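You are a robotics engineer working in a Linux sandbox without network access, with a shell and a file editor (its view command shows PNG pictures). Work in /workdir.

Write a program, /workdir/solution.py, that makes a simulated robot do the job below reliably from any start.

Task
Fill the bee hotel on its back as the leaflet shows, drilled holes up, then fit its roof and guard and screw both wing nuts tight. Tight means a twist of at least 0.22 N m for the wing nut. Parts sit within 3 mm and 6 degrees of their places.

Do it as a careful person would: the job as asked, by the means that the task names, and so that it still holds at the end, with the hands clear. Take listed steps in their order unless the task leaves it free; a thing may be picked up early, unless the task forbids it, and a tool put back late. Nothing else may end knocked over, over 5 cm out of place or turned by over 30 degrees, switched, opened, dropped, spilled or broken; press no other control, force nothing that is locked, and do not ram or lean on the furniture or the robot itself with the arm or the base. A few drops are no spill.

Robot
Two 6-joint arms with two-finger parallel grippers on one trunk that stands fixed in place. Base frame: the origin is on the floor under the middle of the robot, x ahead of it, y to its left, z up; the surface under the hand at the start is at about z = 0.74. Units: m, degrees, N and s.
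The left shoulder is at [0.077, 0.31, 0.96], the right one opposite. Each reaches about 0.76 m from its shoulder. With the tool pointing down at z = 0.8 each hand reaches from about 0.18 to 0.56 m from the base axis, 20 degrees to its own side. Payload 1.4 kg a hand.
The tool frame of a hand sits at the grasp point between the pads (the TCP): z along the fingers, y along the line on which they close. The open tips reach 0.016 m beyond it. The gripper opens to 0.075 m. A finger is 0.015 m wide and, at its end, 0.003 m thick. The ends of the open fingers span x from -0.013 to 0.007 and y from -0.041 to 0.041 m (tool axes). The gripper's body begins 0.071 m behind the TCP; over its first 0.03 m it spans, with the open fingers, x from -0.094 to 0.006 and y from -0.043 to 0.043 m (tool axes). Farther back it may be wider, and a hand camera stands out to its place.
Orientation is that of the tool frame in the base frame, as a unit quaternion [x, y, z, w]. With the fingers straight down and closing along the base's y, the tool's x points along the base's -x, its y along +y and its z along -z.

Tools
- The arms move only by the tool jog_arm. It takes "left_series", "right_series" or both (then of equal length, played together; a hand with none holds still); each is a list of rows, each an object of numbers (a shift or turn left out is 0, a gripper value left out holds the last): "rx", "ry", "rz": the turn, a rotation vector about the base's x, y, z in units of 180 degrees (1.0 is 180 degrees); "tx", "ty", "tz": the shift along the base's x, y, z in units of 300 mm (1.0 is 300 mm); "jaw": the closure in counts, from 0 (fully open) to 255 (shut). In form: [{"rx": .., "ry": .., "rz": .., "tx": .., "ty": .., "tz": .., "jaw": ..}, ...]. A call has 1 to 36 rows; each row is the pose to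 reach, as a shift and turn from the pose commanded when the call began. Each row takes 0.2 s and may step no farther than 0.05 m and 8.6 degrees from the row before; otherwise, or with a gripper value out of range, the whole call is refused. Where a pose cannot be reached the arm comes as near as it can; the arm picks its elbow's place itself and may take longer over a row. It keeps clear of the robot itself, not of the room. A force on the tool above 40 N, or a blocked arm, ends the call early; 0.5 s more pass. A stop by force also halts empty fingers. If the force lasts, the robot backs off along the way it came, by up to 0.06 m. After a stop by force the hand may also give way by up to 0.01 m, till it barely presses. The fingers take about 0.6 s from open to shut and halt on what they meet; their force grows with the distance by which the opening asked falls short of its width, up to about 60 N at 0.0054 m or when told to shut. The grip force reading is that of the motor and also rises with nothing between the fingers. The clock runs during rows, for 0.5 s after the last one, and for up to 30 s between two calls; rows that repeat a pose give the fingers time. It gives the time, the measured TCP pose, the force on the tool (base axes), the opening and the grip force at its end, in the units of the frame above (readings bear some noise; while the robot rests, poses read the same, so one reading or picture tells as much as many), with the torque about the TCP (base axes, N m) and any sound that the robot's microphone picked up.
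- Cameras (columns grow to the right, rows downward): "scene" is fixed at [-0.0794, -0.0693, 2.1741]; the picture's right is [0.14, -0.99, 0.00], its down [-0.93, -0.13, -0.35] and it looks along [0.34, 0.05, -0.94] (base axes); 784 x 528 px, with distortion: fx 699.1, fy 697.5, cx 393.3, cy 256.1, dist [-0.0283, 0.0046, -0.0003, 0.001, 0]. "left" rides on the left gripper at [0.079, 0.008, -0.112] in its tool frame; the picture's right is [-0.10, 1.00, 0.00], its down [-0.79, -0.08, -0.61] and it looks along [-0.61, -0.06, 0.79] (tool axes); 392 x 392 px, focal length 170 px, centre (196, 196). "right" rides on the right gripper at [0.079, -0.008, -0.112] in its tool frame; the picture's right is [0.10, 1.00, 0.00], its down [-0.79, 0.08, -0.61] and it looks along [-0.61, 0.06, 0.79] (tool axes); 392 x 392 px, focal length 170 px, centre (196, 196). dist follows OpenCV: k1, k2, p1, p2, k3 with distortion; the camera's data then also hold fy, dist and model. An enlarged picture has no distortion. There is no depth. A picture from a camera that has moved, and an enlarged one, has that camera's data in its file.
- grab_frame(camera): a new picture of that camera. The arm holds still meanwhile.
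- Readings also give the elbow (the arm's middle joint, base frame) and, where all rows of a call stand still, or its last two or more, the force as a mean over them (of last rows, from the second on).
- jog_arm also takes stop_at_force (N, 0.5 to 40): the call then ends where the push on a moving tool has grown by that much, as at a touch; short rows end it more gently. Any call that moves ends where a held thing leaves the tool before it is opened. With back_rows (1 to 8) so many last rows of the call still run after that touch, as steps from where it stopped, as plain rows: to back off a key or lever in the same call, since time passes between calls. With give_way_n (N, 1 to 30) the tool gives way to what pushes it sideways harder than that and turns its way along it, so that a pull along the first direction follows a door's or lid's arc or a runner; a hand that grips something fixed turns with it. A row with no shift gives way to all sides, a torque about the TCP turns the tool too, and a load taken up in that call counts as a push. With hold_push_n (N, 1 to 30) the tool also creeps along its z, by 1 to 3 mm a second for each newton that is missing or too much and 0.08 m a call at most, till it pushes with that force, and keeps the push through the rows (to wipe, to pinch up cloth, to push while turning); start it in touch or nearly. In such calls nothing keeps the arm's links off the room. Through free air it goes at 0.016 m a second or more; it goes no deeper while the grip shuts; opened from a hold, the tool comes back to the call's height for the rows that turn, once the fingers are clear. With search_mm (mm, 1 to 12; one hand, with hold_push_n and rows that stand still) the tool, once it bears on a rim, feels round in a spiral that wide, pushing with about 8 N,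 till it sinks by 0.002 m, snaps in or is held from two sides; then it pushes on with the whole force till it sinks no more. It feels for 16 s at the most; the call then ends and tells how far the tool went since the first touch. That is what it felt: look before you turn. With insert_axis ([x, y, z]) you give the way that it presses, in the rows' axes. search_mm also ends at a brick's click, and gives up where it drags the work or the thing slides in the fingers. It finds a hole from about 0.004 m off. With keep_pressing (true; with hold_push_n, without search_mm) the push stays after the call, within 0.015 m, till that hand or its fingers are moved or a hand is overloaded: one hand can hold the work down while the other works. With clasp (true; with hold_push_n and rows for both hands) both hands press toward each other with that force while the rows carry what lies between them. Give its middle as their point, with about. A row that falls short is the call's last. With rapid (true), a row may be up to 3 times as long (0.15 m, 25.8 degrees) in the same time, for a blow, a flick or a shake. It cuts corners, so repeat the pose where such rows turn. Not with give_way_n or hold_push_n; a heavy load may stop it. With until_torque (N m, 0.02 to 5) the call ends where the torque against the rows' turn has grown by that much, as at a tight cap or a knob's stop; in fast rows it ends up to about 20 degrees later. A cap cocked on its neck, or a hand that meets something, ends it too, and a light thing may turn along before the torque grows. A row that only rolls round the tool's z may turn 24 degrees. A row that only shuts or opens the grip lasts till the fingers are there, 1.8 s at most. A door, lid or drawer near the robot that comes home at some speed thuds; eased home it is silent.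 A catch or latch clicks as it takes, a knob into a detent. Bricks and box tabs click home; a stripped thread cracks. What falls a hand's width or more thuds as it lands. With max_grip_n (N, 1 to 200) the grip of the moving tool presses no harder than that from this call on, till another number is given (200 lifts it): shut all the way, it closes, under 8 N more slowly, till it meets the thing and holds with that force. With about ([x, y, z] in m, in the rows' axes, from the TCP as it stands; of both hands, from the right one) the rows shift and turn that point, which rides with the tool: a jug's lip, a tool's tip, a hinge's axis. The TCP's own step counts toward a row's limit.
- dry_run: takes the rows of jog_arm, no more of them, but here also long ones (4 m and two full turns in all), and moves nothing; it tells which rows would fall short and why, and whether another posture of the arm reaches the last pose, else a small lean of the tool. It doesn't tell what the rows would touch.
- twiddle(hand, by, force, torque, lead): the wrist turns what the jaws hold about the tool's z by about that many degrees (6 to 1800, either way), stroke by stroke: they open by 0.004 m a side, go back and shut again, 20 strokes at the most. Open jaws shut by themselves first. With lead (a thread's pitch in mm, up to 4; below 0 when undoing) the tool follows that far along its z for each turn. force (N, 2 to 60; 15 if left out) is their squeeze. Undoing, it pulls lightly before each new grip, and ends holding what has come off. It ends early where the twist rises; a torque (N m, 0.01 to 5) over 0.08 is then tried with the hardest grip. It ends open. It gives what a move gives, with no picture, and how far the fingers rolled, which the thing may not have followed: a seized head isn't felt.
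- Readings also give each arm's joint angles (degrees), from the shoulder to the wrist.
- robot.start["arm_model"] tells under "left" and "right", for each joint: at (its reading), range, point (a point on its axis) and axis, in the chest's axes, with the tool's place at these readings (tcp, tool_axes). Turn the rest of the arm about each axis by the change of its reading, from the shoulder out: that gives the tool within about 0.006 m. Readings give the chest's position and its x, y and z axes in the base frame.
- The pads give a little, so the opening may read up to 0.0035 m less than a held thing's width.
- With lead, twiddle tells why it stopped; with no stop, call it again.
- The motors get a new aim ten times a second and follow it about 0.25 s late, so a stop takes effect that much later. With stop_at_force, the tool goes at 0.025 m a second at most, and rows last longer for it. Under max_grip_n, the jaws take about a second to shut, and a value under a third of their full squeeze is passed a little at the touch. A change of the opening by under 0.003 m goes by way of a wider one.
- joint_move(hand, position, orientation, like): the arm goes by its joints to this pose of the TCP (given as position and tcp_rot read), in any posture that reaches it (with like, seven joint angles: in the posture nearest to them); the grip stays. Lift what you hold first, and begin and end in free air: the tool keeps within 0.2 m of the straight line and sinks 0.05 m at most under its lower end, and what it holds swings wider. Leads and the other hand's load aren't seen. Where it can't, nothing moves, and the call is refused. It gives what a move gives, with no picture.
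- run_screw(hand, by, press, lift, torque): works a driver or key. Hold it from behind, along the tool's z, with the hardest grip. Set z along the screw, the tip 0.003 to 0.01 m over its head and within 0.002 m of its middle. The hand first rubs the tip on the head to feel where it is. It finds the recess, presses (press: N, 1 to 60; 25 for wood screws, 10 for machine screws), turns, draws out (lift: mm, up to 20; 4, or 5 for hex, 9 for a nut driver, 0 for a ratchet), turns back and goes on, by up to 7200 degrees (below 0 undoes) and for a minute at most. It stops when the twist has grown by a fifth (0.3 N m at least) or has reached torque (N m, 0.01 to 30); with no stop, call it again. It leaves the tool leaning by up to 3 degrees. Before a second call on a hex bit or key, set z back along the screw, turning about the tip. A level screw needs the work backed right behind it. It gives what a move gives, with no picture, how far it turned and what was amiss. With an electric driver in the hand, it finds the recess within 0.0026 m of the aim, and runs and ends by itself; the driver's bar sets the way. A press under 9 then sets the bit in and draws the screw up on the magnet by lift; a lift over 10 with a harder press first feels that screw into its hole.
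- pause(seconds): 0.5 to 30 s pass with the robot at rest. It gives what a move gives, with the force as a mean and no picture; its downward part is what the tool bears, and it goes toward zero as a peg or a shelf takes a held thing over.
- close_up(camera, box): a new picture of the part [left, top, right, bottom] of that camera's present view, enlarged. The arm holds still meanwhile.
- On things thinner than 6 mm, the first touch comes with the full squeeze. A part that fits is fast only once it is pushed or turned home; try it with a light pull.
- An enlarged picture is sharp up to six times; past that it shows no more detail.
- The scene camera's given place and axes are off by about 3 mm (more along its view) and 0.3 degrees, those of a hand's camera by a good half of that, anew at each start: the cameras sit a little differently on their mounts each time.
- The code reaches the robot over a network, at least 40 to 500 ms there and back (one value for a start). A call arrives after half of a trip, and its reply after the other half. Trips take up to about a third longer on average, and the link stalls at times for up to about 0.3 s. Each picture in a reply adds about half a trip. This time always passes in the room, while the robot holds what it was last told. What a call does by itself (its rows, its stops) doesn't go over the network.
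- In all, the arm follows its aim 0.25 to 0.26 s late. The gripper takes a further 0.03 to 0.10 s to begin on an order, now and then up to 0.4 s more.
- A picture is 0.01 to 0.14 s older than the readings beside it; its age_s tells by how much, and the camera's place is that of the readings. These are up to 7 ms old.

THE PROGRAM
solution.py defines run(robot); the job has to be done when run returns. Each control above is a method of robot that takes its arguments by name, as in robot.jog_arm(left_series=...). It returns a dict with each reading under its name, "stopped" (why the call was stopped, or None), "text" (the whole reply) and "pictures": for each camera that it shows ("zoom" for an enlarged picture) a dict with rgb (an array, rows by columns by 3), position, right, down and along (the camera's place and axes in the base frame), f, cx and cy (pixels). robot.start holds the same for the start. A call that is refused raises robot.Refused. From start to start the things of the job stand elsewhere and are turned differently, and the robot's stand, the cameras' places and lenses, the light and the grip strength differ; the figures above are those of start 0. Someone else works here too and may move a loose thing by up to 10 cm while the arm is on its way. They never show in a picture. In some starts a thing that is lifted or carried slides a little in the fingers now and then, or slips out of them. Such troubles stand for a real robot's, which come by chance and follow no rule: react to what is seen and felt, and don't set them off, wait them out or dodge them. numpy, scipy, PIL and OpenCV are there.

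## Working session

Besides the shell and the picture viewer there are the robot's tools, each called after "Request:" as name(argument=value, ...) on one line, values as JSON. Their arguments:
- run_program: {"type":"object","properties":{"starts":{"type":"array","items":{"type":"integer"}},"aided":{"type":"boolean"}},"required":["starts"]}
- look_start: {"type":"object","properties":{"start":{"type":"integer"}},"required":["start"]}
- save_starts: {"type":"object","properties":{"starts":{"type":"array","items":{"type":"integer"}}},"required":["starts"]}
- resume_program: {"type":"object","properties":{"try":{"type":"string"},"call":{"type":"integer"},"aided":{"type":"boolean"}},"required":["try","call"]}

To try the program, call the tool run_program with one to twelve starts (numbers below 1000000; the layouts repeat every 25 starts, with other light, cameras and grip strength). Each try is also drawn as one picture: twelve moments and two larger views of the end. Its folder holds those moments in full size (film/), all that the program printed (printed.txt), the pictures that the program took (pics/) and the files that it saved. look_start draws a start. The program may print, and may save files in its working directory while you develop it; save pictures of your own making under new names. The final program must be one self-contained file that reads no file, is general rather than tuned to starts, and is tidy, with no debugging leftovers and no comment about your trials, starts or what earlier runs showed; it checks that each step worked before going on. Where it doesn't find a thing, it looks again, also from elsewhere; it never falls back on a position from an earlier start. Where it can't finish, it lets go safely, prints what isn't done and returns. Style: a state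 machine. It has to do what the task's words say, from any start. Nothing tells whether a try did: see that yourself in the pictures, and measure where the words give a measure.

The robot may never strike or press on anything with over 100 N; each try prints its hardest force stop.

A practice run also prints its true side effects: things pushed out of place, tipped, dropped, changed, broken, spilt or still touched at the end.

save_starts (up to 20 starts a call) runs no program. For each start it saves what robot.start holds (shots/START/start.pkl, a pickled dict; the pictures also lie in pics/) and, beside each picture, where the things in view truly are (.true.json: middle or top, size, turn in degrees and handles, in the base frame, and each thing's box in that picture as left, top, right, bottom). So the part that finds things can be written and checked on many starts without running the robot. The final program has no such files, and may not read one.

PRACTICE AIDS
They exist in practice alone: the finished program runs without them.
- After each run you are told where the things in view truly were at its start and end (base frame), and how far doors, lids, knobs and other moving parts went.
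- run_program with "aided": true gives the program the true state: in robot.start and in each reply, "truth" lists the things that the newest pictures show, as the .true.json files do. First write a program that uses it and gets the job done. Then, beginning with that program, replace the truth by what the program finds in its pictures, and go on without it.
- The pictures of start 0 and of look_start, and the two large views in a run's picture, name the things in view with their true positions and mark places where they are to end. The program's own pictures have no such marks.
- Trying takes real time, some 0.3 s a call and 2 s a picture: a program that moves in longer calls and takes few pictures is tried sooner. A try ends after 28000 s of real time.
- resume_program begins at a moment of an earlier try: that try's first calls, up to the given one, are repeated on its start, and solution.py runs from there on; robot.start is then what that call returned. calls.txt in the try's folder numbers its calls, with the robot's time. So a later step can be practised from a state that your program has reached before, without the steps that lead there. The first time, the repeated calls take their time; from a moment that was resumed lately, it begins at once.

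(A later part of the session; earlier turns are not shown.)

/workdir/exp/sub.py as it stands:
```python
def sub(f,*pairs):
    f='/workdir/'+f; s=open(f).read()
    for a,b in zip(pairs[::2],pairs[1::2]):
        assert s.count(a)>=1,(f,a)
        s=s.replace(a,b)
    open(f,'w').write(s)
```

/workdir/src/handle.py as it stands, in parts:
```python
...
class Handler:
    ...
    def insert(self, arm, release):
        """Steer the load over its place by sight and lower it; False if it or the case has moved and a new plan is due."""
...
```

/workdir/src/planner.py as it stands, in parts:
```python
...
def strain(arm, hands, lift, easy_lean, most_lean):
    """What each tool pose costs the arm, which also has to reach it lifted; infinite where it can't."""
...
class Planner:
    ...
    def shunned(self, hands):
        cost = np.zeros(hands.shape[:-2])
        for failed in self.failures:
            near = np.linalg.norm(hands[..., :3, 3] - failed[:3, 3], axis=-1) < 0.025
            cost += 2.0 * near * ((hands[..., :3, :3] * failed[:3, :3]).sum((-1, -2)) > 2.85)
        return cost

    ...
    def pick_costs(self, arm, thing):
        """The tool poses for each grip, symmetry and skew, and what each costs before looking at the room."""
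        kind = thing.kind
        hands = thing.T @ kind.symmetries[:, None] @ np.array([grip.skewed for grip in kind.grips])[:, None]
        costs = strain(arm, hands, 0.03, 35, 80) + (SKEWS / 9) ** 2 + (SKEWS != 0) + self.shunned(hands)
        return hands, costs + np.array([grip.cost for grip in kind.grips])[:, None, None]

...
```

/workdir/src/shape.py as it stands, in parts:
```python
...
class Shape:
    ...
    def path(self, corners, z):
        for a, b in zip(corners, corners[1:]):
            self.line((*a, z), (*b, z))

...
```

```bash
cd /workdir; cat src/things.py src/kinds.py; cat exp/t88.py exp/t87.py exp/inject.py
```

```text
from shape import *

TABLE, TRAY = 0.74, 0.748
LENGTH = 0.058
RIM, FLOOR, PEG_TOP, STUD_TOP, STUD_X = 0.072, 0.012, 0.038, 0.094, 0.0786
CANE_PEGS = [(-0.0365 + i * 0.0212, -0.031 + j * 0.0135) for i in (0, 1, -1) for j in (1, -1)]
TUBE_PEGS = [(0.0365 + i * 0.016, 0.031 + j * 0.01325) for j in (1, -1) for i in (1, -1)]
LUG_TOP, SEPARATOR_TOP = 0.0587, 0.032
GUARD_PLATE = 0.007
TRAY_HALF = (0.16, 0.15)
TABLE_FRONT, TABLE_LEFT, TABLE_RIGHT = -0.207, 0.368, -0.962


def case_shape():
    s = Shape(0.005)
    outer, inner, groove, half = (0.085, 0.074), (0.0691, 0.0583), (0.0741, 0.0632), 0.0046
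    s.box(-outer[0], outer[0], -outer[1], outer[1], 0, FLOOR, False)
    for a in (-1, 1):
        s.box(a * groove[0], a * outer[0], -outer[1], outer[1], 0, RIM, False)
        s.box(-outer[0], outer[0], a * groove[1], a * outer[1], 0, RIM, False)
        for b in (-1, 1):
            s.box(a * inner[0], a * outer[0], b * half, b * outer[1], 0, RIM, False)
            s.box(a * half, a * outer[0], b * inner[1], b * outer[1], 0, RIM, False)
            s.path([(a * x, b * y) for x, y in ((groove[0], 0), (groove[0], half), (inner[0], half), inner,
                                                (half, inner[1]), (half, groove[1]), (0, groove[1]))], RIM)
            s.line((a * outer[0], b * outer[1], 0), (a * outer[0], b * outer[1], RIM))
            s.line((a * inner[0], b * half, FLOOR), (a * inner[0], b * half, RIM))
            s.line((a * half, b * inner[1], FLOOR), (a * half, b * inner[1], RIM))
        s.cylinder(a * STUD_X, 0, 0.0029, RIM, STUD_TOP)
        s.prism([(a * 0.017, 0.074), (a * 0.027, 0.074), (a * 0.028, 0.083), (a * 0.0117, 0.083)], 0, LUG_TOP, False)
    for pegs, radius in ((CANE_PEGS, 0.0047), (TUBE_PEGS, 0.0082)):
        for x, y in pegs:
            s.cylinder(x, y, radius, FLOOR, PEG_TOP - 0.0008)
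            s.ring(x, y, PEG_TOP, radius - 0.0009)
    s.box(0.0353, 0.0377, -inner[1], -0.005, FLOOR, SEPARATOR_TOP, False)
    for z in (0, RIM):
        s.path([(a * outer[0], b * outer[1]) for a, b in ((1, 1), (-1, 1), (-1, -1), (1, -1), (1, 1))], z)
    return s


def divider_shape(half, notch_up):
    s, t, n = Shape(), 0.0039, 0.0047
    edge, root, back = (LENGTH, LENGTH - 0.0292, 0) if notch_up else (0, 0.0292, LENGTH)
    outline = [(-half, back), (half, back), (half, edge), (n, edge), (n, root), (-n, root), (-n, edge), (-half, edge)]
    s.plate(outline, t)
    s.box(-half, half, -t, t, root, back, False)
    for a in (-1, 1):
        s.box(a * n, a * half, -t, t, 0, LENGTH, False)
    return s


def pipe_shape(radius, bore):
    s = Shape(0.003)
    s.cylinder(0, 0, radius, 0, LENGTH)
    for z, inward in ((0, 0.0005), (LENGTH, -0.0005)):
        s.ring(0, 0, z + inward, radius - 0.0002)
        s.ring(0, 0, z, bore)
    return s


def block_shape():
    s = Shape()
    s.box(-0.0144, 0.0144, -0.0254, 0.0254, 0, LENGTH)
    return s


def log_shape():
    s = Shape()
    s.cylinder(0, 0, 0.025, 0, LENGTH)
    for z in (0.0003, LENGTH - 0.0003):
        s.ring(0, 0, z, 0.0248)
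    return s


ROOF_FOOT, ROOF_APEX, ROOF_BOARD, ROOF_TOP, TONGUE_FOOT = 0.0868, 0.0461, 0.0092, 0.0865, 0.0057


def roof_shape():
    s = Shape(0.005)
    s.prism([(-ROOF_FOOT, 0), (ROOF_FOOT, 0), (0, ROOF_APEX)], 0, 0.06)
    s.prism([(-0.0103, 0), (-0.0157, -0.009), (0.0157, -0.009), (0.0103, 0)], TONGUE_FOOT, 0.06)
    out = unit([ROOF_APEX, ROOF_FOOT])
    end = vec(0.0983, ROOF_APEX * (1 - 0.0983 / ROOF_FOOT))
    for a in (-1, 1):
        s.prism([(0, ROOF_APEX), end * (a, 1), (end + out * ROOF_BOARD) * (a, 1),
                 (0, ROOF_APEX + ROOF_BOARD / out[1])], 0, ROOF_TOP)
    return s


def guard_shape():
    s = Shape(0.005)
    outer, inner, bar = (0.0868, 0.0719), (0.0712, 0.0602), 0.009
    for z in (0, GUARD_PLATE):
        s.path([(a * outer[0], b * outer[1]) for a, b in ((1, 1), (-1, 1), (-1, -1), (1, -1), (1, 1))], z)
        for b in (-1, 1):
            s.path([(a * inner[0], b * y) for a, y in ((1, bar), (-1, bar), (-1, inner[1]), (1, inner[1]), (1, bar))], z)
    for a in (-1, 1):
        s.box(a * inner[0], a * outer[0], -outer[1], outer[1], 0, GUARD_PLATE, False)
        s.box(-outer[0], outer[0], a * inner[1], a * outer[1], 0, GUARD_PLATE, False)
        s.ring(a * STUD_X, 0, GUARD_PLATE, 0.0035)
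    s.box(-outer[0], outer[0], -bar, bar, 0, GUARD_PLATE, False)
    s.box(-0.0287, 0.0287, -0.0056, 0.0056, GUARD_PLATE, 0.0223)
    return s


def nut_shape():
    s = Shape(0.002)
    s.cylinder(0, 0, 0.0072, 0, 0.0115)
    for z in (0, 0.0115):
        s.ring(0, 0, z, 0.0071)
        s.ring(0, 0, z, 0.0036)
    for a in (-1, 1):
        wing = [(a * x, z) for x, z in ((0.0072, 0.0028), (0.0119, 0.0043), (0.0177, 0.0127), (0.0162, 0.0203),
                                        (0.0114, 0.0203), (0.0072, 0.0115))]
        s.plate(wing, 0.0016)
        s.solid([(x, y, z) for x, z in wing for y in (-0.0016, 0.0016)])
    return s


def tray_shape():
    s = Shape(0.006)
    s.box(-TRAY_HALF[0], TRAY_HALF[0], -TRAY_HALF[1], TRAY_HALF[1], 0, TRAY - TABLE)
    for x, radius, row in ((-0.119, 0.004, np.arange(-0.121, 0.12, 0.048)), (-0.053, 0.007, np.arange(-0.063, 0.12, 0.058))):
        for y in row:
            s.cylinder(x, y, radius, 0.008, 0.018)
            s.ring(x, y, 0.018, radius)
    for x in (0.08, 0.135):
        for y in (0.01, 0.09):
            s.box(x - 0.011, x + 0.011, y - 0.009, y + 0.009, 0.008, 0.018, False)
    s.path([(0.25, TABLE_LEFT), (TABLE_FRONT, TABLE_LEFT), (TABLE_FRONT, -0.3)], 0)
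    return s


def board_shape():
    s = Shape(0.006)
    s.box(-TRAY_HALF[0], TRAY_HALF[0], -TRAY_HALF[1], TRAY_HALF[1], 0, TRAY - TABLE)
    for y in (-0.047, 0.113):
        s.box(-0.103, -0.001, y - 0.005, y + 0.005, 0.008, 0.017)
    for x in (-0.103, -0.025):
        s.cylinder(x, -0.113, 0.002, 0.008, 0.018)
    return s


def leaflet_shape():
    s = Shape(0.008)
    s.solid([(x, y, z) for x, z in ((0, 0), (0.149, 0.26), (0.17, 0)) for y in (-0.21, 0.21)])
    s.line((0, -0.21, 0.003), (0, 0.21, 0.003))
    for y in (-0.21, 0.21):
        s.line((0, y, 0.003), (0.149, y, 0.26))
    return s


FINGER = ((0.016, -0.005, 0.0045, 0.0022), (-0.015, -0.029, 0.007, 0.0068), (-0.06, -0.08, 0.009, 0.024))


@functools.lru_cache(None)
def hand_shape(gap_mm):
    """The fingers, each a thin tip on a thick root, and the gripper's body, in the tool frame."""
    s = Shape()
    for side in (-1, 1):
        for pair in zip(FINGER, FINGER[1:]):
            s.solid([(x, side * (gap_mm / 2000 + y), z) for z, x0, x1, thick in pair for x in (x0, x1) for y in (0, thick)])
    s.box(-0.094, 0.009, -0.06, 0.06, -0.2, -0.061, False)
    return s


@functools.lru_cache(None)
def hand_spheres(gap_mm, camera_side):
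    """Balls that fill the hand, as rows of x, y, z and radius in the tool frame."""
    rows, table = [], np.array(FINGER)[::-1].T
    for z in (0.0147, 0.01, 0.004, -0.003, -0.011, -0.02, -0.03, -0.042, -0.054):
        x0, x1, thick = (np.interp(z, table[0], column) for column in table[1:])
        for x in np.linspace(x0 + thick / 2, x1 - thick / 2, round((x1 - x0) / max(0.004, 1.2 * thick)) + 1):
            rows += [(x, side * (gap_mm / 2000 + thick / 2), z, thick / 2) for side in (-1, 1)]
    rows += [(x, y, -0.076, 0.02) for x in (-0.08, -0.056, -0.032, -0.008) for y in (-0.032, -0.011, 0.011, 0.032)]
    rows += [(-0.08, 0, -0.103, 0.018)] + [(x, 0, -0.128, 0.01) for x in (0.01, 0.035, 0.06)]
    rows += [(-0.044, 0, z, 0.04) for z in (-0.11, -0.14, -0.17, -0.2, -0.24)]
    return np.array(rows + [(0.087, camera_side * 0.008, -0.124, 0.019)])


def wrist_shape():
    """The room that a hand takes behind its fingers, with its camera and a margin."""
    s = Shape()
    s.box(-0.11, 0.025, -0.07, 0.07, -0.3, -0.05, False)
    s.box(0, 0.12, -0.035, 0.035, -0.16, -0.09, False)
    return s


def counter_shape():
    """The kitchen counter at the table's front left corner, in the tray's frame."""
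    s = Shape()
    s.box(-0.8, TABLE_FRONT + 0.002, TABLE_LEFT - 0.018, 0.95, 0, 0.172, False)
    return s


def trunk_shape():
    s = Shape()
    s.box(-0.3, 0.155, -0.435, 0.435, 0.6, 0.89, False)
    for y in (-0.3, 0.3):
        s.cylinder(0.06, y, 0.065, 0.885, 1.025)
    return s
from things import *

UPRIGHT, LYING, ON_EDGE = np.eye(3), turn(Y, 90), turn(X, 90)
ON_A_WING, ON_BOTH_WINGS = [ON_EDGE @ turn(Z, roll) for roll in (-18.5, 18.5)], turn(X, 122)
END_OVER_END = pose(turn(Y, 180), LENGTH * Z)
HALF_TURN = range(0, 180, 12)
SKEWS = vec(0, -7, 7, -14, 14, -21, 21, -28, 28)


class Grip:
    """A pinch at a point of a thing, which lies `beyond` the TCP. The fingers slant from its axis toward `way`.

    T is the hand's pose in the thing's frame. Shut from a skewed pose, the pads turn the thing to match."""

    def __init__(self, width, point, way, slant, beyond=0.008, cost=0.0, frame=np.eye(4)):
        R, point = tool_axes(way, slant), vec(*point)
        T = pose(R, point - beyond * R[:, 2])
        self.skewed = frame @ np.array([turned(T, turn(cross(R[:, 1], Z), skew), point) for skew in SKEWS])
        self.T, self.width, self.cost = self.skewed[0], width, cost


def top_grips(widths, frames=(np.eye(4),)):
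    """Pinches near the top of a filling, for its width across each way."""
    return [Grip(width, (0, 0, LENGTH - depth), way, slant, beyond, cost + 40 * (width - min(widths.values())), frame)
            for way, width in widths.items() for frame in frames for slant in range(-90, 91, 5)
            for depth, beyond, cost in ((0.004, 0.008, 0.4), (0.008, 0.011, 0.8), (0.018, 0.0105, 0.2), (0.018, 0.006, 0.0))]


def pipe_grips(width):
    """Pinches near the top, and with the very tips for a pipe at the end of the arm's reach."""
    far = [Grip(width, (0, 0, LENGTH - 0.003), 0, slant, 0.014, 5.0) for slant in range(56, 79, 2)]
    return top_grips({0: width}) + far


def divider_grips():
    """Pinches at the top edge, and from edge to edge for a divider that has fallen flat."""
    grips = [Grip(0.0078, (x, 0, LENGTH - depth), 0, slant, cost=cost + abs(x) * 50)
             for x in (-0.04, -0.02, -0.012, 0.012, 0.02, 0.04) for slant in range(-30, 31, 10)
             for depth, cost in ((0.011, 0), (0.005, 0.5))]
    return grips + [Grip(LENGTH, (x, -LENGTH / 2, 0), way, slant, 0.013 + slant / 16000, 6 - abs(x) * 80, pose(ON_EDGE.T))
                    for x in (-0.05, -0.035, -0.02, 0.02, 0.035, 0.05) for way in (0, 180) for slant in range(0, 51, 10)]


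def case_grips():
    spots = [(0.0157, (x, b * 0.0662), 0) for x in (-0.04, -0.014, 0.014, 0.04) for b in (-1, 1)]
    spots += [(0.0159, (a * 0.077, y), 90) for y in (-0.03, 0.03) for a in (-1, 1)]
    return [Grip(width, (*point, RIM - depth), way + back, slant, cost=cost + 30 * min(map(abs, point)))
            for width, point, way in spots for back in (0, 180) for slant in range(-20, 41, 10)
            for depth, cost in ((0.014, 0), (0.004, 4))]


def roof_grips():
    grips = []
    for a in (-1, 1):
        along = unit([a * ROOF_FOOT, -ROOF_APEX, 0])
        ridge = vec(0, ROOF_APEX + ROOF_BOARD / abs(along[0]) / 2, ROOF_TOP - 0.011)
        grips += [Grip(ROOF_BOARD, ridge + away * along, heading(along) + back, slant, cost=40 * away)
                  for away in (0.025, 0.04, 0.055) for back in (0, 180) for slant in range(-30, 51, 10)]
    return grips


def nut_grips():
    """Pinches across the hub, and from wing to wing; where one wing is down, the fingertips run along the table."""
    grips = [Grip(0.0144, (0, 0, 0.011), 0, slant) for slant in range(-60, 61, 10)]
    grips += [Grip(0.0354, (0, 0, 0.0135), 90, way * slant, 0.0125, 2.0) for way in (-1, 1) for slant in range(50, 141, 5)]
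    return grips + [Grip(0.0346, (0, -0.0145, -0.005), way, slant, 0.0138 + abs(slant) / 16000, 2.0, pose(R.T))
                    for R in ON_A_WING for way in (90, 270) for slant in range(-20, 61, 5)]


class Kind:
    """A sort of thing. A posture is a way in which it rests, the turns about the vertical that look different,
    and the height of its outline. The tint is its redness and yellowness beside the table's."""

    def __init__(self, name, shape, postures, tint=None, grips=(), turns=1, reversible=False, weight=0.0, squeeze=20):
        self.name, self.shape, self.postures, self.tint = name, shape, postures, tint
        self.grips, self.weight, self.squeeze = grips, weight, squeeze
        self.symmetries = np.array([pose(turn(Z, 360 * k / turns)) @ flip for k in range(turns)
                                    for flip in (np.eye(4), END_OVER_END)[:1 + reversible]])

    def resting(self, R, x, y, support):
        """Its pose when it rests, turned by R, with its middle over (x, y)."""
        middle = R @ self.shape.middle
        return pose(R, vec(x - middle[0], y - middle[1], support - (self.shape.corners @ R[2]).min()))


def round_postures(radius):
    return [(UPRIGHT, [0], LENGTH), (LYING, HALF_TURN, 1.2 * radius)]


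BOTH_ENDS = (np.eye(4), END_OVER_END)
DIVIDER_POSTURES = [(UPRIGHT, range(0, 180, 3), LENGTH), (ON_EDGE, range(0, 360, 4), 0.013)]
TRUNK, WRIST = Kind("trunk", trunk_shape(), []), Kind("wrist", wrist_shape(), [])
COUNTER = Kind("counter", counter_shape(), [])
BENCH = Kind("tray", tray_shape(), [(UPRIGHT, np.arange(-6, 6.1, 0.75), 0.004)])
BOARD = Kind("parts board", board_shape(), [(UPRIGHT, np.arange(-15, 15.1, 1.5), 0.008)])
LEAFLET = Kind("leaflet", leaflet_shape(), [(UPRIGHT, np.arange(-25, 25.1, 1), 0.003)], (-0.1, -0.1))
CASE = Kind("case", case_shape(), [(UPRIGHT, range(0, 180, 6), RIM)], (0.1, -0.02), case_grips(), weight=5.4, squeeze=60)
LONG_DIVIDER = Kind("long divider", divider_shape(0.0735, True), DIVIDER_POSTURES, None, divider_grips(), 2, weight=0.3, squeeze=55)
SHORT_DIVIDER = Kind("short divider", divider_shape(0.0625, False), DIVIDER_POSTURES, None, divider_grips(), 2, weight=0.3, squeeze=55)
CANE = Kind("bamboo cane", pipe_shape(0.009, 0.0054), round_postures(0.009), (0.01, 0.2), pipe_grips(0.018), 24, True)
TUBE = Kind("nesting tube", pipe_shape(0.012, 0.0089), round_postures(0.012), (0.08, 0.07), pipe_grips(0.024), 24, True)
BLOCK = Kind("drilled block", block_shape(), [(UPRIGHT, HALF_TURN, LENGTH), (LYING, HALF_TURN, 0.029), (ON_EDGE, HALF_TURN, 0.051)],
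             None, top_grips({0: 0.0508, 90: 0.0288}, BOTH_ENDS), 2, weight=0.4, squeeze=35)
LOG = Kind("birch log", log_shape(), round_postures(0.025), None, top_grips({0: 0.05}, BOTH_ENDS), 24, weight=0.6, squeeze=35)
ROOF = Kind("roof", roof_shape(), [(UPRIGHT, range(0, 360, 4), ROOF_TOP)], (-0.3, 0.0), roof_grips(), weight=2.0, squeeze=55)
GUARD = Kind("guard", guard_shape(), [(UPRIGHT, range(0, 180, 4), GUARD_PLATE)], (-0.3, 0.0),
             [Grip(0.0112, (0, 0, 0.018), 0, slant) for slant in range(-20, 31, 10)], 2, weight=0.5, squeeze=35)
NUT = Kind("wing nut", nut_shape(), [(UPRIGHT, HALF_TURN, 0.014), (turn(X, 107), range(0, 360, 15), 0.009)], (0.03, 0.25),
           nut_grips(), 2)
GROUND, FIXED, DRILLED = (BENCH, BOARD), (TRUNK, COUNTER, BENCH, BOARD, LEAFLET), (BLOCK, LOG)
DIVIDERS, PIPES = (LONG_DIVIDER, SHORT_DIVIDER), (CANE, TUBE)


class Place:
    """Where a part belongs, in the case's frame, and how far aside it may be and still go in. On its way down it may
    catch on the case at the levels in `catches`. It may be let go at any of the heights in `releases` above its place."""

    def __init__(self, kind, point, play, catches, releases=(0.0, 0.009, 0.0165, 0.019), yaws=(0,)):
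        self.kind, self.T, self.play, self.releases = kind, pose(turn(Z, yaws[0]), point), play, releases
        self.catches = np.subtract(catches, point[2])
        self.entry = self.catches[0]
        self.turns = np.array([pose(turn(Z, yaw - yaws[0])) @ same for yaw in yaws for same in kind.symmetries])
        if kind is LOG:  # It is loose along the case, so the pads have to set it that way.
            self.turns = self.turns[np.abs(self.turns[:, 0, 1]) > 0.85]


ROOF_PLACE = Place(ROOF, (0, 0.0838, 0), 0.0009, [RIM - TONGUE_FOOT - 0.001, LUG_TOP - TONGUE_FOOT - 0.001], [0])
PLACES = [Place(LONG_DIVIDER, (0, 0, FLOOR), 0.0007, [STUD_TOP - 0.002, RIM], [0]),
          Place(SHORT_DIVIDER, (0, 0, FLOOR), 0.0007, [RIM], [0], [90]),
          *(Place(CANE, (*peg, FLOOR), 0.0023, [RIM, PEG_TOP]) for peg in CANE_PEGS),
          *(Place(TUBE, (*peg, FLOOR), 0.0022, [RIM, PEG_TOP]) for peg in TUBE_PEGS),
          *(Place(BLOCK, (x, -0.031, FLOOR), 0.0012, [RIM, SEPARATOR_TOP]) for x in (0.0196, 0.0534)),
          Place(LOG, (-0.0365, 0.031, FLOOR), 0.002, [RIM]),
          ROOF_PLACE,
          Place(GUARD, (0, 0, RIM), 0.0007, [STUD_TOP], [0]),
          *(Place(NUT, (a * STUD_X, 0, RIM + GUARD_PLATE), 0.0008, [STUD_TOP], [0.006], range(0, 180, 15)) for a in (1, -1))]
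from t85 import *
G.robot=type('R',(),{'n':0})(); G.log=sys.stdout; G.pics=False
j=G.job=Up(open('/workdir/v/fallen.pkl','rb')).load(); w=j.world
w.forget(w.loose(SHORT_DIVIDER)[0]); d=w.loose(LONG_DIVIDER)[0]; rng=np.random.default_rng(0)
for k in range(12):
    if k:
        sp=w.spots(j.crew.arms[k%2],d,0.075,8)
        d.T=LONG_DIVIDER.resting(turn(Z,rng.uniform(0,360))@ON_EDGE,*sp[rng.integers(len(sp))][0])
    t=show_plan(j)
    if t is None or t.thing is not d: continue
    g=t.arm; tk=next(a for a in j.crew.arms if a is not g); tk.q=tk.station(*PARK); g.load=Load(d,inv(t.grip.T),t.grip.width); g.gap=0.058; w.take(d); t0=time.time(); j.planner.failures=[]
    try:
        T,grip,hand=j.planner.meeting(g,tk); H=T@inv(g.load.T); K=T@hand
        P1=chain(g.side,g.joints(H))[1]; P2=chain(tk.side,tk.joints(K))[1]
        print('      meet %.1fs'%(time.time()-t0),'giver q',g.joints(H),'lean %.0f'%lean_of(H),'taker q',tk.joints(K),'lean %.0f'%lean_of(K),'x',hand[0,3]*1000,inv(g.load.T)[0,3]*1000,'wrists %.0f'%(1000*norm(P1[4]-P2[4])),'gap %.0f'%(1000*gaps(K[None],tk.spheres(.035),[Body(hand_shape(58),H)],0.1).min()))
        g.load=None; tk.load=Load(d,inv(hand),grip.width); tk.q=tk.joints(K)
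        r=j.planner.release(tk,d,hand,grip.width,j.planner.options(tk,d,PLACES[0],None)); print('      then','place' if r.place else 'spot','%.1f'%r.cost); tk.load=None
    except Setback as e: print(e)
    g.load=None; w.in_hand=[]
from t85 import *
name='032_start108'; j=state(name,217); views=[]; R=G.robot; G.log=None
for c in R.C[217:306]:
    if c[0]=='close_up':
        a=next(a for a in j.crew.arms if a.side==c[1]['camera']); views.append(a.view(c[2]['pictures']['zoom']))
    elif 'left_position' in c[2]:
        for a in j.crew.arms:
            if a.side+'_series' in c[1]: a.read(c[2])
G.log=sys.stdout; print(len(views)); f=Finder(views); t=time.time()
j.scout.add(f,j.wanted()); print(time.time()-t)
for s,T in f.suggestions(LONG_DIVIDER,j.world.known(*j.world.loose(LONG_DIVIDER)),4):
    d=f.confirm(LONG_DIVIDER,T,j.world.known(*j.world.loose(LONG_DIVIDER)),True); print('%.2f'%s,where(d),'q%.2f'%d.quality)
b=(j.world.loose(LONG_DIVIDER) or [Body(LONG_DIVIDER.shape,pose(p=vec(.656,.393,.73)))])[0]
cv2.imwrite('/workdir/v/a.png',crops(views,b,0.25,4,j.world.loose(LONG_DIVIDER),250))
show_plan(j)
Pk(open('/workdir/v/fallen.pkl','wb')).dump(j)
from devrun import *
done=set()
@wrap_(Job,'choose')
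def _(o,s):
    if 'cut' not in done:
        done.add('cut'); s.places=[PLACES[k] for k in (0,1,2,8,14,15)]
    return o(s)
@wrap_(Handler,'lower')
def _(o,s,arm,place,line,top,goal):
    c=s.world.one(CASE); k=place.kind
    def off(x,y): return lambda h: shifted(line(h),c.T[:3,:3]@vec(x,y,0)/1000)
    if k in done: return o(s,arm,place,line,top,goal)
    done.add(k); rng=np.random.default_rng(os.getpid())
    if k in PIPES:
        a=rng.uniform(0,6.28); l=off(4*math.cos(a),4*math.sin(a)); arm.glide(line(top),l(top),.02); arm.glide(l(top),l(.024),.025,rest=False); log('    INJECT hooked'); return True
    if k is LOG: log('    INJECT log'); return o(s,arm,place,off(rng.choice([-4.5,4.5]),0),top,goal)
    if k is ROOF:
        for x,y in ((2.5,1),(-2.5,1),(0,2.5),(4,0.5),(-4,0.5)):
            l=off(x,y); arm.settle(l(top),.01,1); log('    INJECT roof',x,y)
            if o(s,arm,place,l,top,.04): arm.push(0); arm.glide(arm.T,shifted(arm.T,(line(top)-arm.T)[2,3]*Z),.025)
            arm.settle(line(top),.01,1); s.scout.see_hotel(arm); log('    ',G.hotel)
        arm.settle(line(top),.01,1)
    return o(s,arm,place,line,top,goal)
```

```bash
cd /workdir; python - <<'E'
import sys; sys.path.insert(0,'exp')
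from sub import sub
sub('src/planner.py','''        costs = strain(arm, hands, 0.03, 35, 80) + (SKEWS / 9) ** 2 + (SKEWS != 0) + self.shunned(hands)
''','''        costs = strain(arm, hands, 0.03, 35, 60 if kind in DIVIDERS else 80) + self.shunned(hands)
        costs += (SKEWS / 9) ** 2 + (SKEWS != 0)
''')
E
cd exp; time python t88.py 2>&1 | tail -50
```

```text
      meet 0.1s giver q [  63.5    0.4  124.7   10.5  103.9 -101.8] lean 45 taker q [22.  34.5 66.  69.1 41.1 -7.7] lean 50 x -20.0 50.0 wrists 313 gap 49
      then place 2.0
    plan l nesting tube (0.582 0.198 0.777) yaw -0 tilt 0 r0.53 lean 20 skew 0 gap 46 -> spot (0.36 0.56) yaw 45 tilt 0 lean 20 cost 9.7 0.6s
      q [11.1 60.6 56.3 44.5 88.7 -4.2] low 29.5 grip 91 cost 0.0 rel q [-40.7  32.8 109.4  19.1  91.5   3.5]
      hover q [11.1 58.3 51.3 51.8 88.7 -4.2] [ 0.   0.  40.6]
    plan r long divider (0.584 -0.468 0.744) yaw 15 tilt 90 r0.55 lean 10 skew 0 gap 75 -> spot (0.42 -0.52) yaw -79 tilt 90 lean 10 cost 37.2 0.1s
      q [-19.3  66.2  52.1  52.7  85.8 -34. ] low 1.1 grip 85 cost 2.0 rel q [-29.9  37.  108.4  27.2  99.1  48.9]
      hover q [-19.3  64.7  50.8  55.6  85.8 -34. ] [ 0.   0.  18.7]
      meet 0.1s giver q [  28.6   12.6  103.8   31.5   50.5 -103.5] lean 50 taker q [21.7 28.9 74.5 64.8 46.5 13.4] lean 45 x 24.0 -52.36595642071193 wrists 282 gap 29
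      then place 4.4
    plan l long divider (0.596 0.096 0.744) yaw 6 tilt 90 r0.57 lean 20 skew 0 gap 75 -> spot (0.38 0.58) yaw -7 tilt 90 lean 20 cost 38.8 0.3s
      q [23.6 67.5 50.9 45.2 99.8 27.5] low 1.1 grip 98 cost 3.2 rel q [-43.3  36.4 110.7  21.2  74.9 -48.9]
      hover q [23.6 65.9 49.7 48.1 99.8 27.5] [ 0.   0.  18.7]
      meet 0.1s giver q [ 31.9   6.7 109.3  27.5  57.5  36.2] lean 48 taker q [21.  19.  91.5 48.3 49.5 39.5] lean 46 x 21.389185421335444 -39.87378704239078 wrists 291 gap 36
      then spot 18.3
    plan r long divider (0.584 -0.468 0.744) yaw -67 tilt 90 r0.55 lean 10 skew 0 gap 75 -> spot (0.42 -0.52) yaw -79 tilt 90 lean 10 cost 37.4 0.1s
      q [-13.9  69.9  44.6  58.6  99.5  52.6] low 1.1 grip 85 cost 2.0 rel q [-29.9  37.  108.4  27.2  99.1  48.9]
      hover q [-13.9  68.6  43.   61.6  99.5  52.6] [ 0.   0.  18.7]
      meet 0.1s giver q [  28.6   12.6  103.8   31.5   50.5 -103.5] lean 50 taker q [21.7 28.9 74.5 64.8 46.5 13.4] lean 45 x 24.0 -52.36595642071193 wrists 282 gap 29
      then place 4.4
    plan l long divider (0.596 0.096 0.744) yaw -31 tilt 90 r0.57 lean 20 skew 0 gap 75 -> spot (0.38 0.58) yaw -7 tilt 90 lean 20 cost 39.9 0.3s
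      q [ 19.8  65.1  55.9  40.7  86.1 -11.5] low 1.1 grip 98 cost 3.2 rel q [-43.3  36.4 110.7  21.2  74.9 -48.9]
      hover q [ 19.8  63.4  54.8  43.5  86.1 -11.5] [ 0.   0.  18.7]
      meet 0.1s giver q [ 31.9   6.7 109.3  27.5  57.5  36.2] lean 48 taker q [21.  19.  91.5 48.3 49.5 39.5] lean 46 x 21.389185421335444 -39.87378704239078 wrists 291 gap 36
      then spot 18.3
    plan r long divider (0.584 -0.468 0.744) yaw -142 tilt 90 r0.55 lean 20 skew 0 gap 75 -> spot (0.40 -0.56) yaw -169 tilt 90 lean 20 cost 37.8 0.2s
      q [-23.6  64.4  55.8  49.6  73.8 -60.8] low 1.1 grip 152 cost 2.0 rel q [-42.1  32.9 116.3  17.7  75.6 -51.2]
      hover q [-23.6  62.8  54.6  52.5  73.8 -60.8] [ 0.   0.  18.7]
      meet 0.1s giver q [ 34.1   1.6 114.4  24.5  59.9  38.6] lean 48 taker q [20.6 19.7 91.2 50.  48.2 38.8] lean 46 x -13.389185421335444 54.873787042390774 wrists 300 gap 43
      then place 3.1
    plan r long divider (0.596 0.096 0.744) yaw -97 tilt 90 r0.67 lean 50 skew 0 gap 75 -> spot (0.40 -0.56) yaw -169 tilt 90 lean 50 cost 44.1 0.5s
      q [ 25.6  78.1  38.6  30.2  51.1 -45.1] low 1.0 grip 155 cost 2.0 rel q [-55.8  31.9 133.3 -10.9  46.6 -56.2]
      hover q [ 25.6  76.   38.3  32.5  51.1 -45.1] [ 0.   0.  18.8]
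      meet 0.1s giver q [ 35.5  -8.8 125.   12.7  71.8  64.3] lean 53 taker q [23.2 24.8 79.2 62.1 60.3 52.7] lean 33 x -10.610814578664558 62.352466645293525 wrists 310 gap 43
      then place 0.9
    plan r long divider (0.584 -0.468 0.744) yaw -164 tilt 90 r0.55 lean 10 skew 0 gap 75 -> spot (0.40 -0.56) yaw -169 tilt 90 lean 10 cost 37.2 0.1s
      q [-19.4  66.4  51.8  53.   85.7 -35. ] low 1.1 grip 151 cost 2.0 rel q [-38.1  37.1 108.3  27.4  84.  -48.4]
      hover q [-19.4  64.8  50.5  55.8  85.7 -35. ] [ 0.   0.  18.7]
      meet 0.1s giver q [ 35.    0.9 118.5  19.3  59.5  25.6] lean 50 taker q [22.  23.5 84.3 59.3 46.8 25.1] lean 45 x -16.0 52.365956420711925 wrists 292 gap 33
      then spot 19.6
    plan l long divider (0.596 0.096 0.744) yaw -23 tilt 90 r0.57 lean 20 skew 0 gap 75 -> spot (0.38 0.58) yaw -7 tilt 90 lean 20 cost 39.7 0.3s
      q [20.6 64.6 56.8 39.8 89.1 -3.1] low 1.1 grip 98 cost 3.2 rel q [-43.3  36.4 110.7  21.2  74.9 -48.9]
      hover q [20.6 63.  55.7 42.6 89.1 -3.1] [ 0.   0.  18.7]
      meet 0.1s giver q [ 31.9   6.7 109.3  27.5  57.5  36.2] lean 48 taker q [21.  19.  91.5 48.3 49.5 39.5] lean 46 x 21.389185421335444 -39.87378704239078 wrists 291 gap 36
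      then spot 18.3
    plan r long divider (0.584 -0.468 0.744) yaw -66 tilt 90 r0.55 lean 10 skew 0 gap 75 -> spot (0.42 -0.52) yaw -79 tilt 90 lean 10 cost 37.4 0.1s
      q [-13.9  69.7  45.2  58.2  99.4  51.6] low 1.1 grip 85 cost 2.0 rel q [-29.9  37.  108.4  27.2  99.1  48.9]
      hover q [-13.9  68.3  43.6  61.2  99.4  51.6] [ 0.   0.  18.7]
      meet 0.1s giver q [  28.6   12.6  103.8   31.5   50.5 -103.5] lean 50 taker q [21.7 28.9 74.5 64.8 46.5 13.4] lean 45 x 24.0 -52.36595642071193 wrists 282 gap 29
      then place 4.4
real	0m7.130s
user	0m6.871s
sys	0m0.229s
```

```bash
cd /workdir; cat src/arm.py src/world.py
```

```text
from kin import *
from plan import *
import contextlib

FRICTION_BAND, BACKLASH = vec(0.27, 0.4, 0.3, 0.3, 0.25, 0.22), 0.12
ROW_SHIFT, ROW_TURN, ROW_TIME, MOST_ROWS = 0.047, math.radians(8.2), 0.2, 36
STIFFNESS = np.radians([80, 80, 80, 10, 10, 5])
SHAKES = np.outer([1.2, -1, 0.8, -0.65, 0.5, -0.4, 0.3, -0.2, 0, 0, 0, 0], [0.6, 1, -1, 1, 0.7, 0.7])
FULL_GAP, HEAVY = 0.075, 1.0
NO_PUSH = np.zeros(6)


class Setback(Exception):
    """A step did not work."""


class Slip(Setback):
    """What the hand held has left it."""


class Load:
    """A thing in the hand: its pose in the tool frame as gripped and as last seen, its width, and the weight borne."""

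    def __init__(self, thing, T, width):
        self.thing, self.gripped, self.T, self.width, self.weight = thing, T, T, width, thing.kind.weight
        self.misfits = 0


def wrist_play(q):
    """The hand's weight takes up the play of the fourth joint."""
    return np.multiply.outer(0.27 * np.tanh((179 - q[..., 1:4].sum(-1)) / 7), np.eye(6)[3])


def row_cost(A, B):
    """How many rows of the greatest length lie between two poses."""
    d = difference(B, A)
    return max(norm(d[:3]) / ROW_SHIFT, norm(d[3:]) / ROW_TURN, 1e-6)


def joint_steps(corners):
    """The joint angles at every few degrees along a way."""
    steps = [np.array(corners[0], float)]
    for a, b in zip(corners, corners[1:]):
        steps += list(np.linspace(a, b, int(np.abs(b - a).max() / 3) + 2)[1:])
    return steps


class Arm:
    """One arm: its readings, its calibration, its moves and its camera."""

    def __init__(self, robot, side):
        self.robot, self.side = robot, side
        self.offsets, self.shift, self.mount = np.zeros(6), np.zeros(3), np.zeros(6)
        self.q = self.wood = self.load = None
        self.sag, self.stops, self.synced = np.zeros(6), 0, 0
        self.read(robot.start)
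        self.aim = self.q.copy()
        self.lens = robot.start["pictures"][side]
        self.camera = inv(forward(side, self.q)) @ camera_pose(self.lens)

    def follow(self, motors):
        """Take over new motor angles; the first link trails its motor by the backlash."""
        first = motors[0] if self.q is None else np.clip(self.q[0], motors[0] - BACKLASH, motors[0] + BACKLASH)
        self.q = vec(first, *motors[1:])

    def read(self, reply):
        side = self.side
        q = np.array(reply[side + "_joint angles"], float)[[0, 1, 3, 4, 5, 6]]
        scale = np.repeat([1 / 0.0002, 1 / 0.001], 3)
        miss = difference(pose(quat_matrix(reply[side + "_tcp_rot"]), reply[side + "_position"]), forward(side, q))
        J = jacobian(side, q) * scale[:, None]
        self.follow(q + np.degrees(np.linalg.solve(J.T @ J + np.eye(6) / 0.0007 ** 2, J.T @ (miss * scale))))
        self.gap = reply[side + "_finger_gap"]
        self.reply = reply

    @property
    def T(self):
        """Where the tool truly is."""
        return self.tool(self.q)

    @property
    def body(self):
        return Body(hand_shape(round(self.gap * 1000)), self.T)

    def tool(self, q):
        return shifted(forward(self.side, q + self.offsets + wrist_play(q + self.offsets)), self.shift)

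    def joints(self, T):
        """The joint readings at which the tool is truly at T."""
        q = inverse(self.side, shifted(T, -self.shift))
        return q - wrist_play(q) - self.offsets

    def look(self, point=None, size=None):
        """A new picture: the whole view, or an enlarged one that spans `size` metres around the point."""
        if point is None:
            return self.view(self.robot.grab_frame(camera=self.side)["pictures"][self.side])
        local = apply(inv(self.T @ nudged(self.camera, self.mount)), point)
        scale, width = self.lens["f"] / max(local[2], 0.02), len(self.lens["rgb"])
        half = np.clip(scale * size / 2, width / 12, width / 2)
        u, v = np.clip(scale * local[:2] + (self.lens["cx"], self.lens["cy"]), half, width - half)
        return self.crop([u - half, v - half, u + half, v + half])

    def crop(self, box):
        return self.view(self.robot.close_up(camera=self.side, box=[float(b) for b in box])["pictures"]["zoom"])

    def view(self, data):
        motors = inverse(self.side, camera_pose(data) @ inv(self.camera))
        if np.isfinite(motors).all():
            self.follow(motors)
        view = View(data, self.T @ nudged(self.camera, self.mount), self.body, self.wood)
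        self.wood = view.wood
        return view

    def spheres(self, gap=None):
        return hand_spheres(round(1000 * (self.gap if gap is None else gap)), -MIRROR[self.side])

    def outline(self, gap=None):
        """Balls that fill the hand and its load, in the tool frame."""
        load = [placed(self.load.T, self.load.thing.shape.spheres)] if self.load else []
        return np.vstack([self.spheres(gap), *load])

    def held(self):
        return [Body(self.load.thing.shape, self.T @ self.load.T)] if self.load else []

    def station(self, radius, azimuth, lean, height):
        """Joint angles that put the camera at this distance from the shoulder's axis, `azimuth` to the outer side."""
        R = tool_axes(-MIRROR[self.side] * azimuth, lean)
        eye = ARM_BASE[self.side] * (1, 1, 0) + turn(Z, -MIRROR[self.side] * azimuth) @ vec(radius, 0, height)
        q = self.joints(pose(R, eye - R @ self.camera[:3, 3]))
        if not q[2] > WELL_BENT:
            return self.station(radius - 0.01, azimuth, lean, height)
        return np.clip(q, JOINT_LOW + 1, JOINT_HIGH - 1)

    def command(self, q, push=NO_PUSH, bearing=0.0):
        """What to ask of the soft joints so that they rest at q and exert the push (force, torque).

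        They carry the load, or let it press on its support with `bearing` newtons."""
        if self.load is not None:
            lever = forward(self.side, q)[:3, :3] @ apply(self.load.T, self.load.thing.shape.middle)
            push = push + (self.load.weight - bearing) * np.append(Z, cross(lever, Z))
        return q + self.sag + (jacobian(self.side, q).T @ push / STIFFNESS if push.any() else 0)

    def play(self, path, gap=None, **options):
        """Command these joint angles row by row; False if the twist asked for ended the move."""
        if not np.isfinite(path).all():
            raise Setback("the way is out of reach")
        corners, path = [self.aim] + list(np.clip(path, JOINT_LOW, JOINT_HIGH)), []
        for a, b in zip(corners, corners[1:]):
            rows = row_cost(forward(self.side, a), forward(self.side, b)) / (2.9 if options.get("rapid") else 1.02)
            path += list(np.linspace(a, b, int(rows) + 2)[1:])
        for first in range(0, len(path), MOST_ROWS):
            part, start = path[first:first + MOST_ROWS], forward(self.side, self.aim)
            steps = [difference(forward(self.side, q), start) / np.repeat([0.3, math.pi], 3) for q in part]
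            rows = [dict(zip(("tx", "ty", "tz", "rx", "ry", "rz"), map(float, step))) for step in steps]
            if gap is not None:
                rows = [dict(row, jaw=int(np.clip(round(255 * (1 - gap / FULL_GAP)), 0, 255))) for row in rows]
            self.read(self.robot.jog_arm(**{self.side + "_series": rows}, **options))
            stop = self.reply["stopped"] or next((key for key in self.reply if "out of reach" in key), None)
            self.aim = self.q.copy() if stop else part[-1]
            self.stops += bool(stop)
            if stop and "until_torque" in options and "torque grew" in stop:
                return False
            self.check_load(stop)
            if stop:
                raise Setback(stop)
        return True

    def check_load(self, doubt):
        if self.load is not None and doubt:
            self.read(self.robot.pause(seconds=1.5))
        if self.load is not None and self.gap < self.load.width - 0.006:
            raise Slip(f"the {self.load.thing.kind.name} left the fingers")

    def jump(self, q):
        """Go by the joints; afterwards the commanded pose is known exactly."""
        T, like = forward(self.side, q), np.insert(q, 2, 0).tolist()
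        self.read(self.robot.joint_move(hand=self.side, position=T[:3, 3].tolist(),
                                        orientation=matrix_quat(T[:3, :3]).tolist(), like=like))
        self.aim = np.array(q)

    def sync(self, stops):
        """A stop of either arm leaves the commanded pose in doubt, so after new ones it is set afresh."""
        if stops > self.synced:
            with contextlib.suppress(self.robot.Refused):
                self.jump(self.command(self.q))
                self.synced = stops

    def timed(self, corners, speed=1.0):
        """Rows from the present command through these joint angles that start and end gently."""
        fine = joint_steps([self.aim] + list(corners))
        poses = [forward(self.side, q) for q in fine]
        cost = np.cumsum([0] + [row_cost(a, b) for a, b in zip(poses, poses[1:])]) / speed
        count = 1
        while True:
            pace = np.minimum(np.minimum(np.arange(count) + 1, count - np.arange(count)) / 3, 1)
            if pace.sum() >= cost[-1]:
                break
            count += 1
        marks = np.cumsum(pace) / pace.sum() * cost[-1]
        return list(np.stack([np.interp(marks, cost, joint) for joint in np.transpose(fine)], 1))

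    def travel(self, corners, rest=0, gap=None):
        """Swing through these joint angles, and wait for `rest` rows at the last."""
        aims = [self.command(q) for q in corners]
        aims[-1] += FRICTION_BAND * np.sign(aims[-1] - ([self.aim] + aims)[-2])
        heavy = self.load is not None and self.load.weight > HEAVY
        self.play(self.timed(aims, 0.5 if heavy else 1.0) + aims[-1:] * rest, gap)

    def settle(self, T, tolerance, tries=2):
        """Bring the tool to T: a fading shake works the joints out of their friction, and what remains is learnt."""
        q = self.joints(T)
        for _ in range(tries):
            aim = self.command(q)
            self.play(self.timed([aim]) + list(aim + SHAKES))
            miss = norm((self.T - T)[:3, 3])
            self.sag = np.clip(self.sag + (q - self.q) * (0.9 if miss > 0.003 else 0.5), -2.5, 2.5)
            if miss < tolerance:
                break

    def glide(self, A, B, speed, rest=True):
        """Move the tool straight from A to B, leading it by the joints' friction; at rest the lead is dropped."""
        d = difference(B, A)
        count = max(2, math.ceil(max(norm(d[:3]), 0.15 * norm(d[3:])) / speed / ROW_TIME))
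        line = self.joints(np.array([between(A, B, s) for s in np.linspace(0, 1, count + 1)]))
        if not np.isfinite(line).all():
            raise Setback("the way is out of reach")
        lead = FRICTION_BAND * np.clip((line[-1] - line[0]) / 0.4, -1, 1)
        path = [self.command(q) + lead for q in line[1:]]
        self.play(path + path[-1:] * 2 + ([path[-1] - lead] if rest else []))

    def led(self, poses, bearing=0.0):
        """Rows through these tool poses that lead each joint by its friction."""
        line = self.joints(np.array(poses))
        return [self.command(q, bearing=bearing) + FRICTION_BAND * np.clip((q - last) / 0.2, -1, 1)
                for last, q in zip(line, line[1:])]

    def wiggle(self, T, bearing, radius, swings, rounds):
        """Let the load bear down, and swing it out from T and back while going round, rocking about the vertical."""
        def aside(s):
            way = vec(math.cos(rounds * s), math.sin(rounds * s), 0, 0, 0, 3 * math.sin(15 * s))
            return nudged(T, radius * math.sin(swings * s) * way)

        self.play(self.led([aside(s) for s in np.linspace(0, math.pi, MOST_ROWS + 1)], bearing))

    def push(self, force, twist=0.0):
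        """Press down and twist clockwise from where the tool is, without forcing it sideways."""
        aim = self.command(self.q, vec(0, 0, -force, 0, 0, -twist))
        self.play(self.timed([aim], 0.3) + [aim] * 2)

    def take(self, load):
        self.load = load
        if load.weight > HEAVY:
            self.push(0)

    def open(self, gap):
        """Open the fingers; if they meet something on the way, ease them back so that they don't cling to it."""
        self.load, before = None, self.gap
        self.play([self.aim], gap)
        if self.gap < gap - 0.0015:
            self.play([self.aim], max(self.gap - 0.002, (before + self.gap) / 2))

    def shut(self, force):
        self.play([self.aim], 0.0, max_grip_n=force)
from find import *
from arm import *
import collections

TOUCHING, ROOMY, FAR_OFF = 0.002, 0.012, 0.03
BLOCKER_COST = 15.0
UNSEEN_TOP = TABLE + 0.078
PROBE, SEATED = 0.008, 0.003


def gaps(poses, spheres, bodies, most=FAR_OFF):
    """For each pose of the spheres, their least distance to each body, up to `most`."""
    centres = carried(poses, spheres[:, :3]).reshape(-1, 3)
    radii = np.tile(spheres[:, 3], len(poses))
    low, high, reach = centres.min(0), centres.max(0), most + spheres[:, 3].max()
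    found = np.full((len(poses), len(bodies)), most)
    for k, body in enumerate(bodies):
        if norm(body.middle - body.middle.clip(low, high)) < body.shape.radius + reach:
            local = body.local(centres)
            near = np.flatnonzero((np.abs(local - body.shape.middle) - body.shape.half).max(1) < radii + most)
            for part in np.array_split(near, len(near) // 8000 + 1) if len(near) else ():
                np.minimum.at(found[:, k], part // len(spheres), body.shape.distance(local[part]) - radii[part])
    return found


def lowest(poses, spheres):
    return (carried(poses, spheres[:, :3])[..., 2] - spheres[:, 3]).min(-1)


class World:
    """All that is known of the table: the things on it and the room between them."""

    def __init__(self):
        self.things = [Thing(TRUNK, np.eye(4))]
        self.in_hand, self.reserved = [], []

    def one(self, kind):
        return next((thing for thing in self.things if thing.kind is kind), None)

    def loose(self, kind):
        return [thing for thing in self.things if thing.kind is kind and thing.seat is None]

    def hotel(self):
        """The case and the parts fitted to it."""
        return [thing for thing in self.things if thing.kind is CASE or thing.seat is not None]

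    def landmark(self):
        """The piece by which the hotel is seen best."""
        return next((part for part in self.hotel() if part.kind is GUARD), self.one(CASE))

    def missing(self, wanted):
        return wanted - collections.Counter(thing.kind for thing in self.things if thing.seat is None)

    def offset(self, body, place):
        """How far the body's middle is from where it would be in this place, along the place's axes."""
        return apply(inv(self.one(CASE).T @ place.T), body.middle) - body.shape.middle

    def occupant(self, place):
        """The loose thing that has got into this place already; a nut need only be on its stud."""
        for thing in self.loose(place.kind):
            x, y, z = self.offset(thing, place)
            upright = (abs(thing.T[2, 2]) if thing.kind in PIPES else thing.T[2, 2]) > 0.9
            near = math.hypot(x, y) < (0.01 if thing.kind is LOG else 0.004)
            if upright and near and abs(z) < (place.entry if thing.kind is NUT else SEATED):
                return thing
        return None

    def without(self, *things):
        """What stands on the table, but for these things."""
        return [thing for thing in self.things if thing not in things and thing not in self.in_hand]

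    def known(self, *but):
        return self.without(self.one(TRUNK), *but)

    def solids(self, *but):
        """The things that can hide others."""
        return [thing for thing in self.known(*but) if thing.kind not in GROUND]

    def take(self, thing):
        self.in_hand = self.hotel() if thing.kind is CASE else [thing]

    def put(self, thing, T):
        self.in_hand = []
        self.move(thing, T)

    def fit(self, thing, seat):
        thing.seat = seat
        self.put(thing, self.one(CASE).T @ seat)

    def forget(self, thing):
        self.in_hand, thing.seat = [], None
        self.things = self.without(thing)

    def reserve(self, site):
        """Keep the room free that the case and its roof take at this pose."""
        self.reserved = [Body(CASE.shape, site), Body(ROOF.shape, site @ ROOF_PLACE.T)]

    def move(self, thing, T):
        """Note a thing's new pose; the parts of the hotel go together."""
        case = self.one(CASE)
        if thing.seat is not None:
            thing, T = case, T @ inv(thing.seat)
        thing.T = T
        for part in self.things:
            if part.seat is not None:
                part.T = case.T @ part.seat

    def sunk(self, thing):
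        """How far a thing has been seen below what it rests on; the hand that saw it is off by as much."""
        foot = thing.corners[np.argmin(thing.corners[:, 2])]
        raised = any((np.abs(slab.local(foot)[:2]) < np.subtract(TRAY_HALF, 0.004)).all()
                     for slab in self.things if slab.kind in GROUND)
        return float(np.clip((TRAY if raised else TABLE) - thing.bottom, 0, 0.006))

    def crowding(self, poses, spheres, others, target=None, roomy=ROOMY):
        """What it costs to be at each pose among the others, and which loose ones would first have to go.

        The thing to be gripped may be approached very closely, and the table and the tray may be grazed."""
        room = np.column_stack([gaps(poses, spheres, others, roomy), lowest(poses, spheres) - TABLE])
        sunk = 0.0 if target is None else self.sunk(target)
        room += (2 * TOUCHING + sunk) * np.array([other.kind in GROUND for other in others] + [True])
        room += TOUCHING * np.array([other is target for other in others] + [False])
        stays = np.array([other.kind in (*FIXED, CASE) or other.seat is not None or other is target for other in others] + [True])
        blocked = room < TOUCHING
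        cost = excess(-room.clip(TOUCHING), -roomy, 0.45 * roomy).sum(1) + BLOCKER_COST * blocked.sum(1)
        cost[(blocked & stays).any(1)] = np.inf
        return cost, [[others[k] for k in np.flatnonzero(row)] for row in blocked[:, :-1]]

    def spots(self, arm, thing, radius, count):
        """Level, free places in easy reach of the arm where a thing of this radius can be set down, with their costs."""
        x, y = np.meshgrid(np.arange(0.2, 0.64, 0.012), np.arange(-0.72, 0.72, 0.012))
        points = np.stack([x.ravel(), y.ravel(), np.full(x.size, TABLE)], 1)
        away = np.linalg.norm((points - ARM_BASE[arm.side])[:, :2], axis=1)
        x, y, _ = self.one(BENCH).local(points).T
        keep = (np.abs(away - 0.41) < 0.17) & (np.minimum(x - TABLE_FRONT, np.minimum(TABLE_LEFT - y, y - TABLE_RIGHT)) > radius + 0.03)
        points, cost = points[keep], excess(np.abs(away[keep] - 0.37), 0.03, 0.05)
        ground = [other for other in self.things if other.kind in GROUND]
        for slab in ground:
            points[(np.abs(slab.local(points)[:, :2]) < np.subtract(TRAY_HALF, radius + PROBE)).all(1), 2] = TRAY
        steps = np.linspace(-radius, radius, round(radius / PROBE) + 2)
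        disc = np.array([(a, b, PROBE + 0.001, PROBE) for a in steps for b in steps if math.hypot(a, b) < radius + PROBE])
        poses = shifted(np.eye(4), points)
        cost[gaps(poses, disc, ground, 0.001).min(1) < 0] = np.inf
        others = [other for other in self.solids(thing) if other.seat is None] + self.reserved
        room = gaps(poses, vec(0, 0, 0.01, radius)[None], others, 0.07).min(1)
        cost += np.where(room > 0.015, excess(-room, -0.07, 0.025), np.inf)
        found = []
        while len(found) < count and np.isfinite(cost).any():
            best = np.argmin(cost)
            found.append((points[best], cost[best]))
            cost[np.linalg.norm(points - points[best], axis=1) < 0.045] = np.inf
        return found

    def route(self, arm, goal, gap=None, more=()):
        """Corners of a way for the arm to these joint angles: up, across above everything, and down. None if there is none."""
        if joint_margin(goal) < -1:
            return None
        spheres, others = arm.outline(max(arm.gap, gap or 0)), [*self.without(), *more]
        level = TABLE + 0.03 if self.one(CASE) in self.in_hand else UNSEEN_TOP
        middle = arm.station(0.3, -MIRROR[arm.side] * heading(arm.tool((arm.q + goal) / 2)[:3, 3] - ARM_BASE[arm.side]), 20, 1.12)
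        for height in level + np.arange(0.008, 0.16, 0.015):
            up, down = rise(arm, arm.q, spheres, height), rise(arm, goal, spheres, height)[::-1]
            for detour in ([], [middle]):
                poses = np.array([arm.tool(q) for q in joint_steps([up[-1], *detour, down[0]])])
                room = gaps(poses, spheres, others)
                needed = [min(0.018, room[0, k] - 0.002, room[-1, k] - 0.002) if other.kind in (*FIXED, WRIST) else 0.018
                          for k, other in enumerate(others)]
                if lowest(poses, spheres).min() > level and (room > needed).all():
                    return up[1:] + detour + down
        return None


def rise(arm, q, spheres, height):
    """Joint angles from q straight up till the spheres are above the height; the hand leans out where it has to."""
    corners, T = [q], arm.tool(q)
    across = cross(unit((T[:3, 3] - ARM_BASE[arm.side]) * (1, 1, 0)), Z)
    while lowest(T, spheres) < height - 0.001:
        T = shifted(T, min(0.025, height - lowest(T, spheres)) * Z)
        poses = np.array([turned(T, turn(across, lean), T[:3, 3]) for lean in range(0, 25, 3)])
        reached = np.flatnonzero(joint_margin(arm.joints(poses)) > 1.5)
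        if not len(reached):
            break
        T = poses[reached[0]]
        corners.append(arm.joints(T))
    return corners
```

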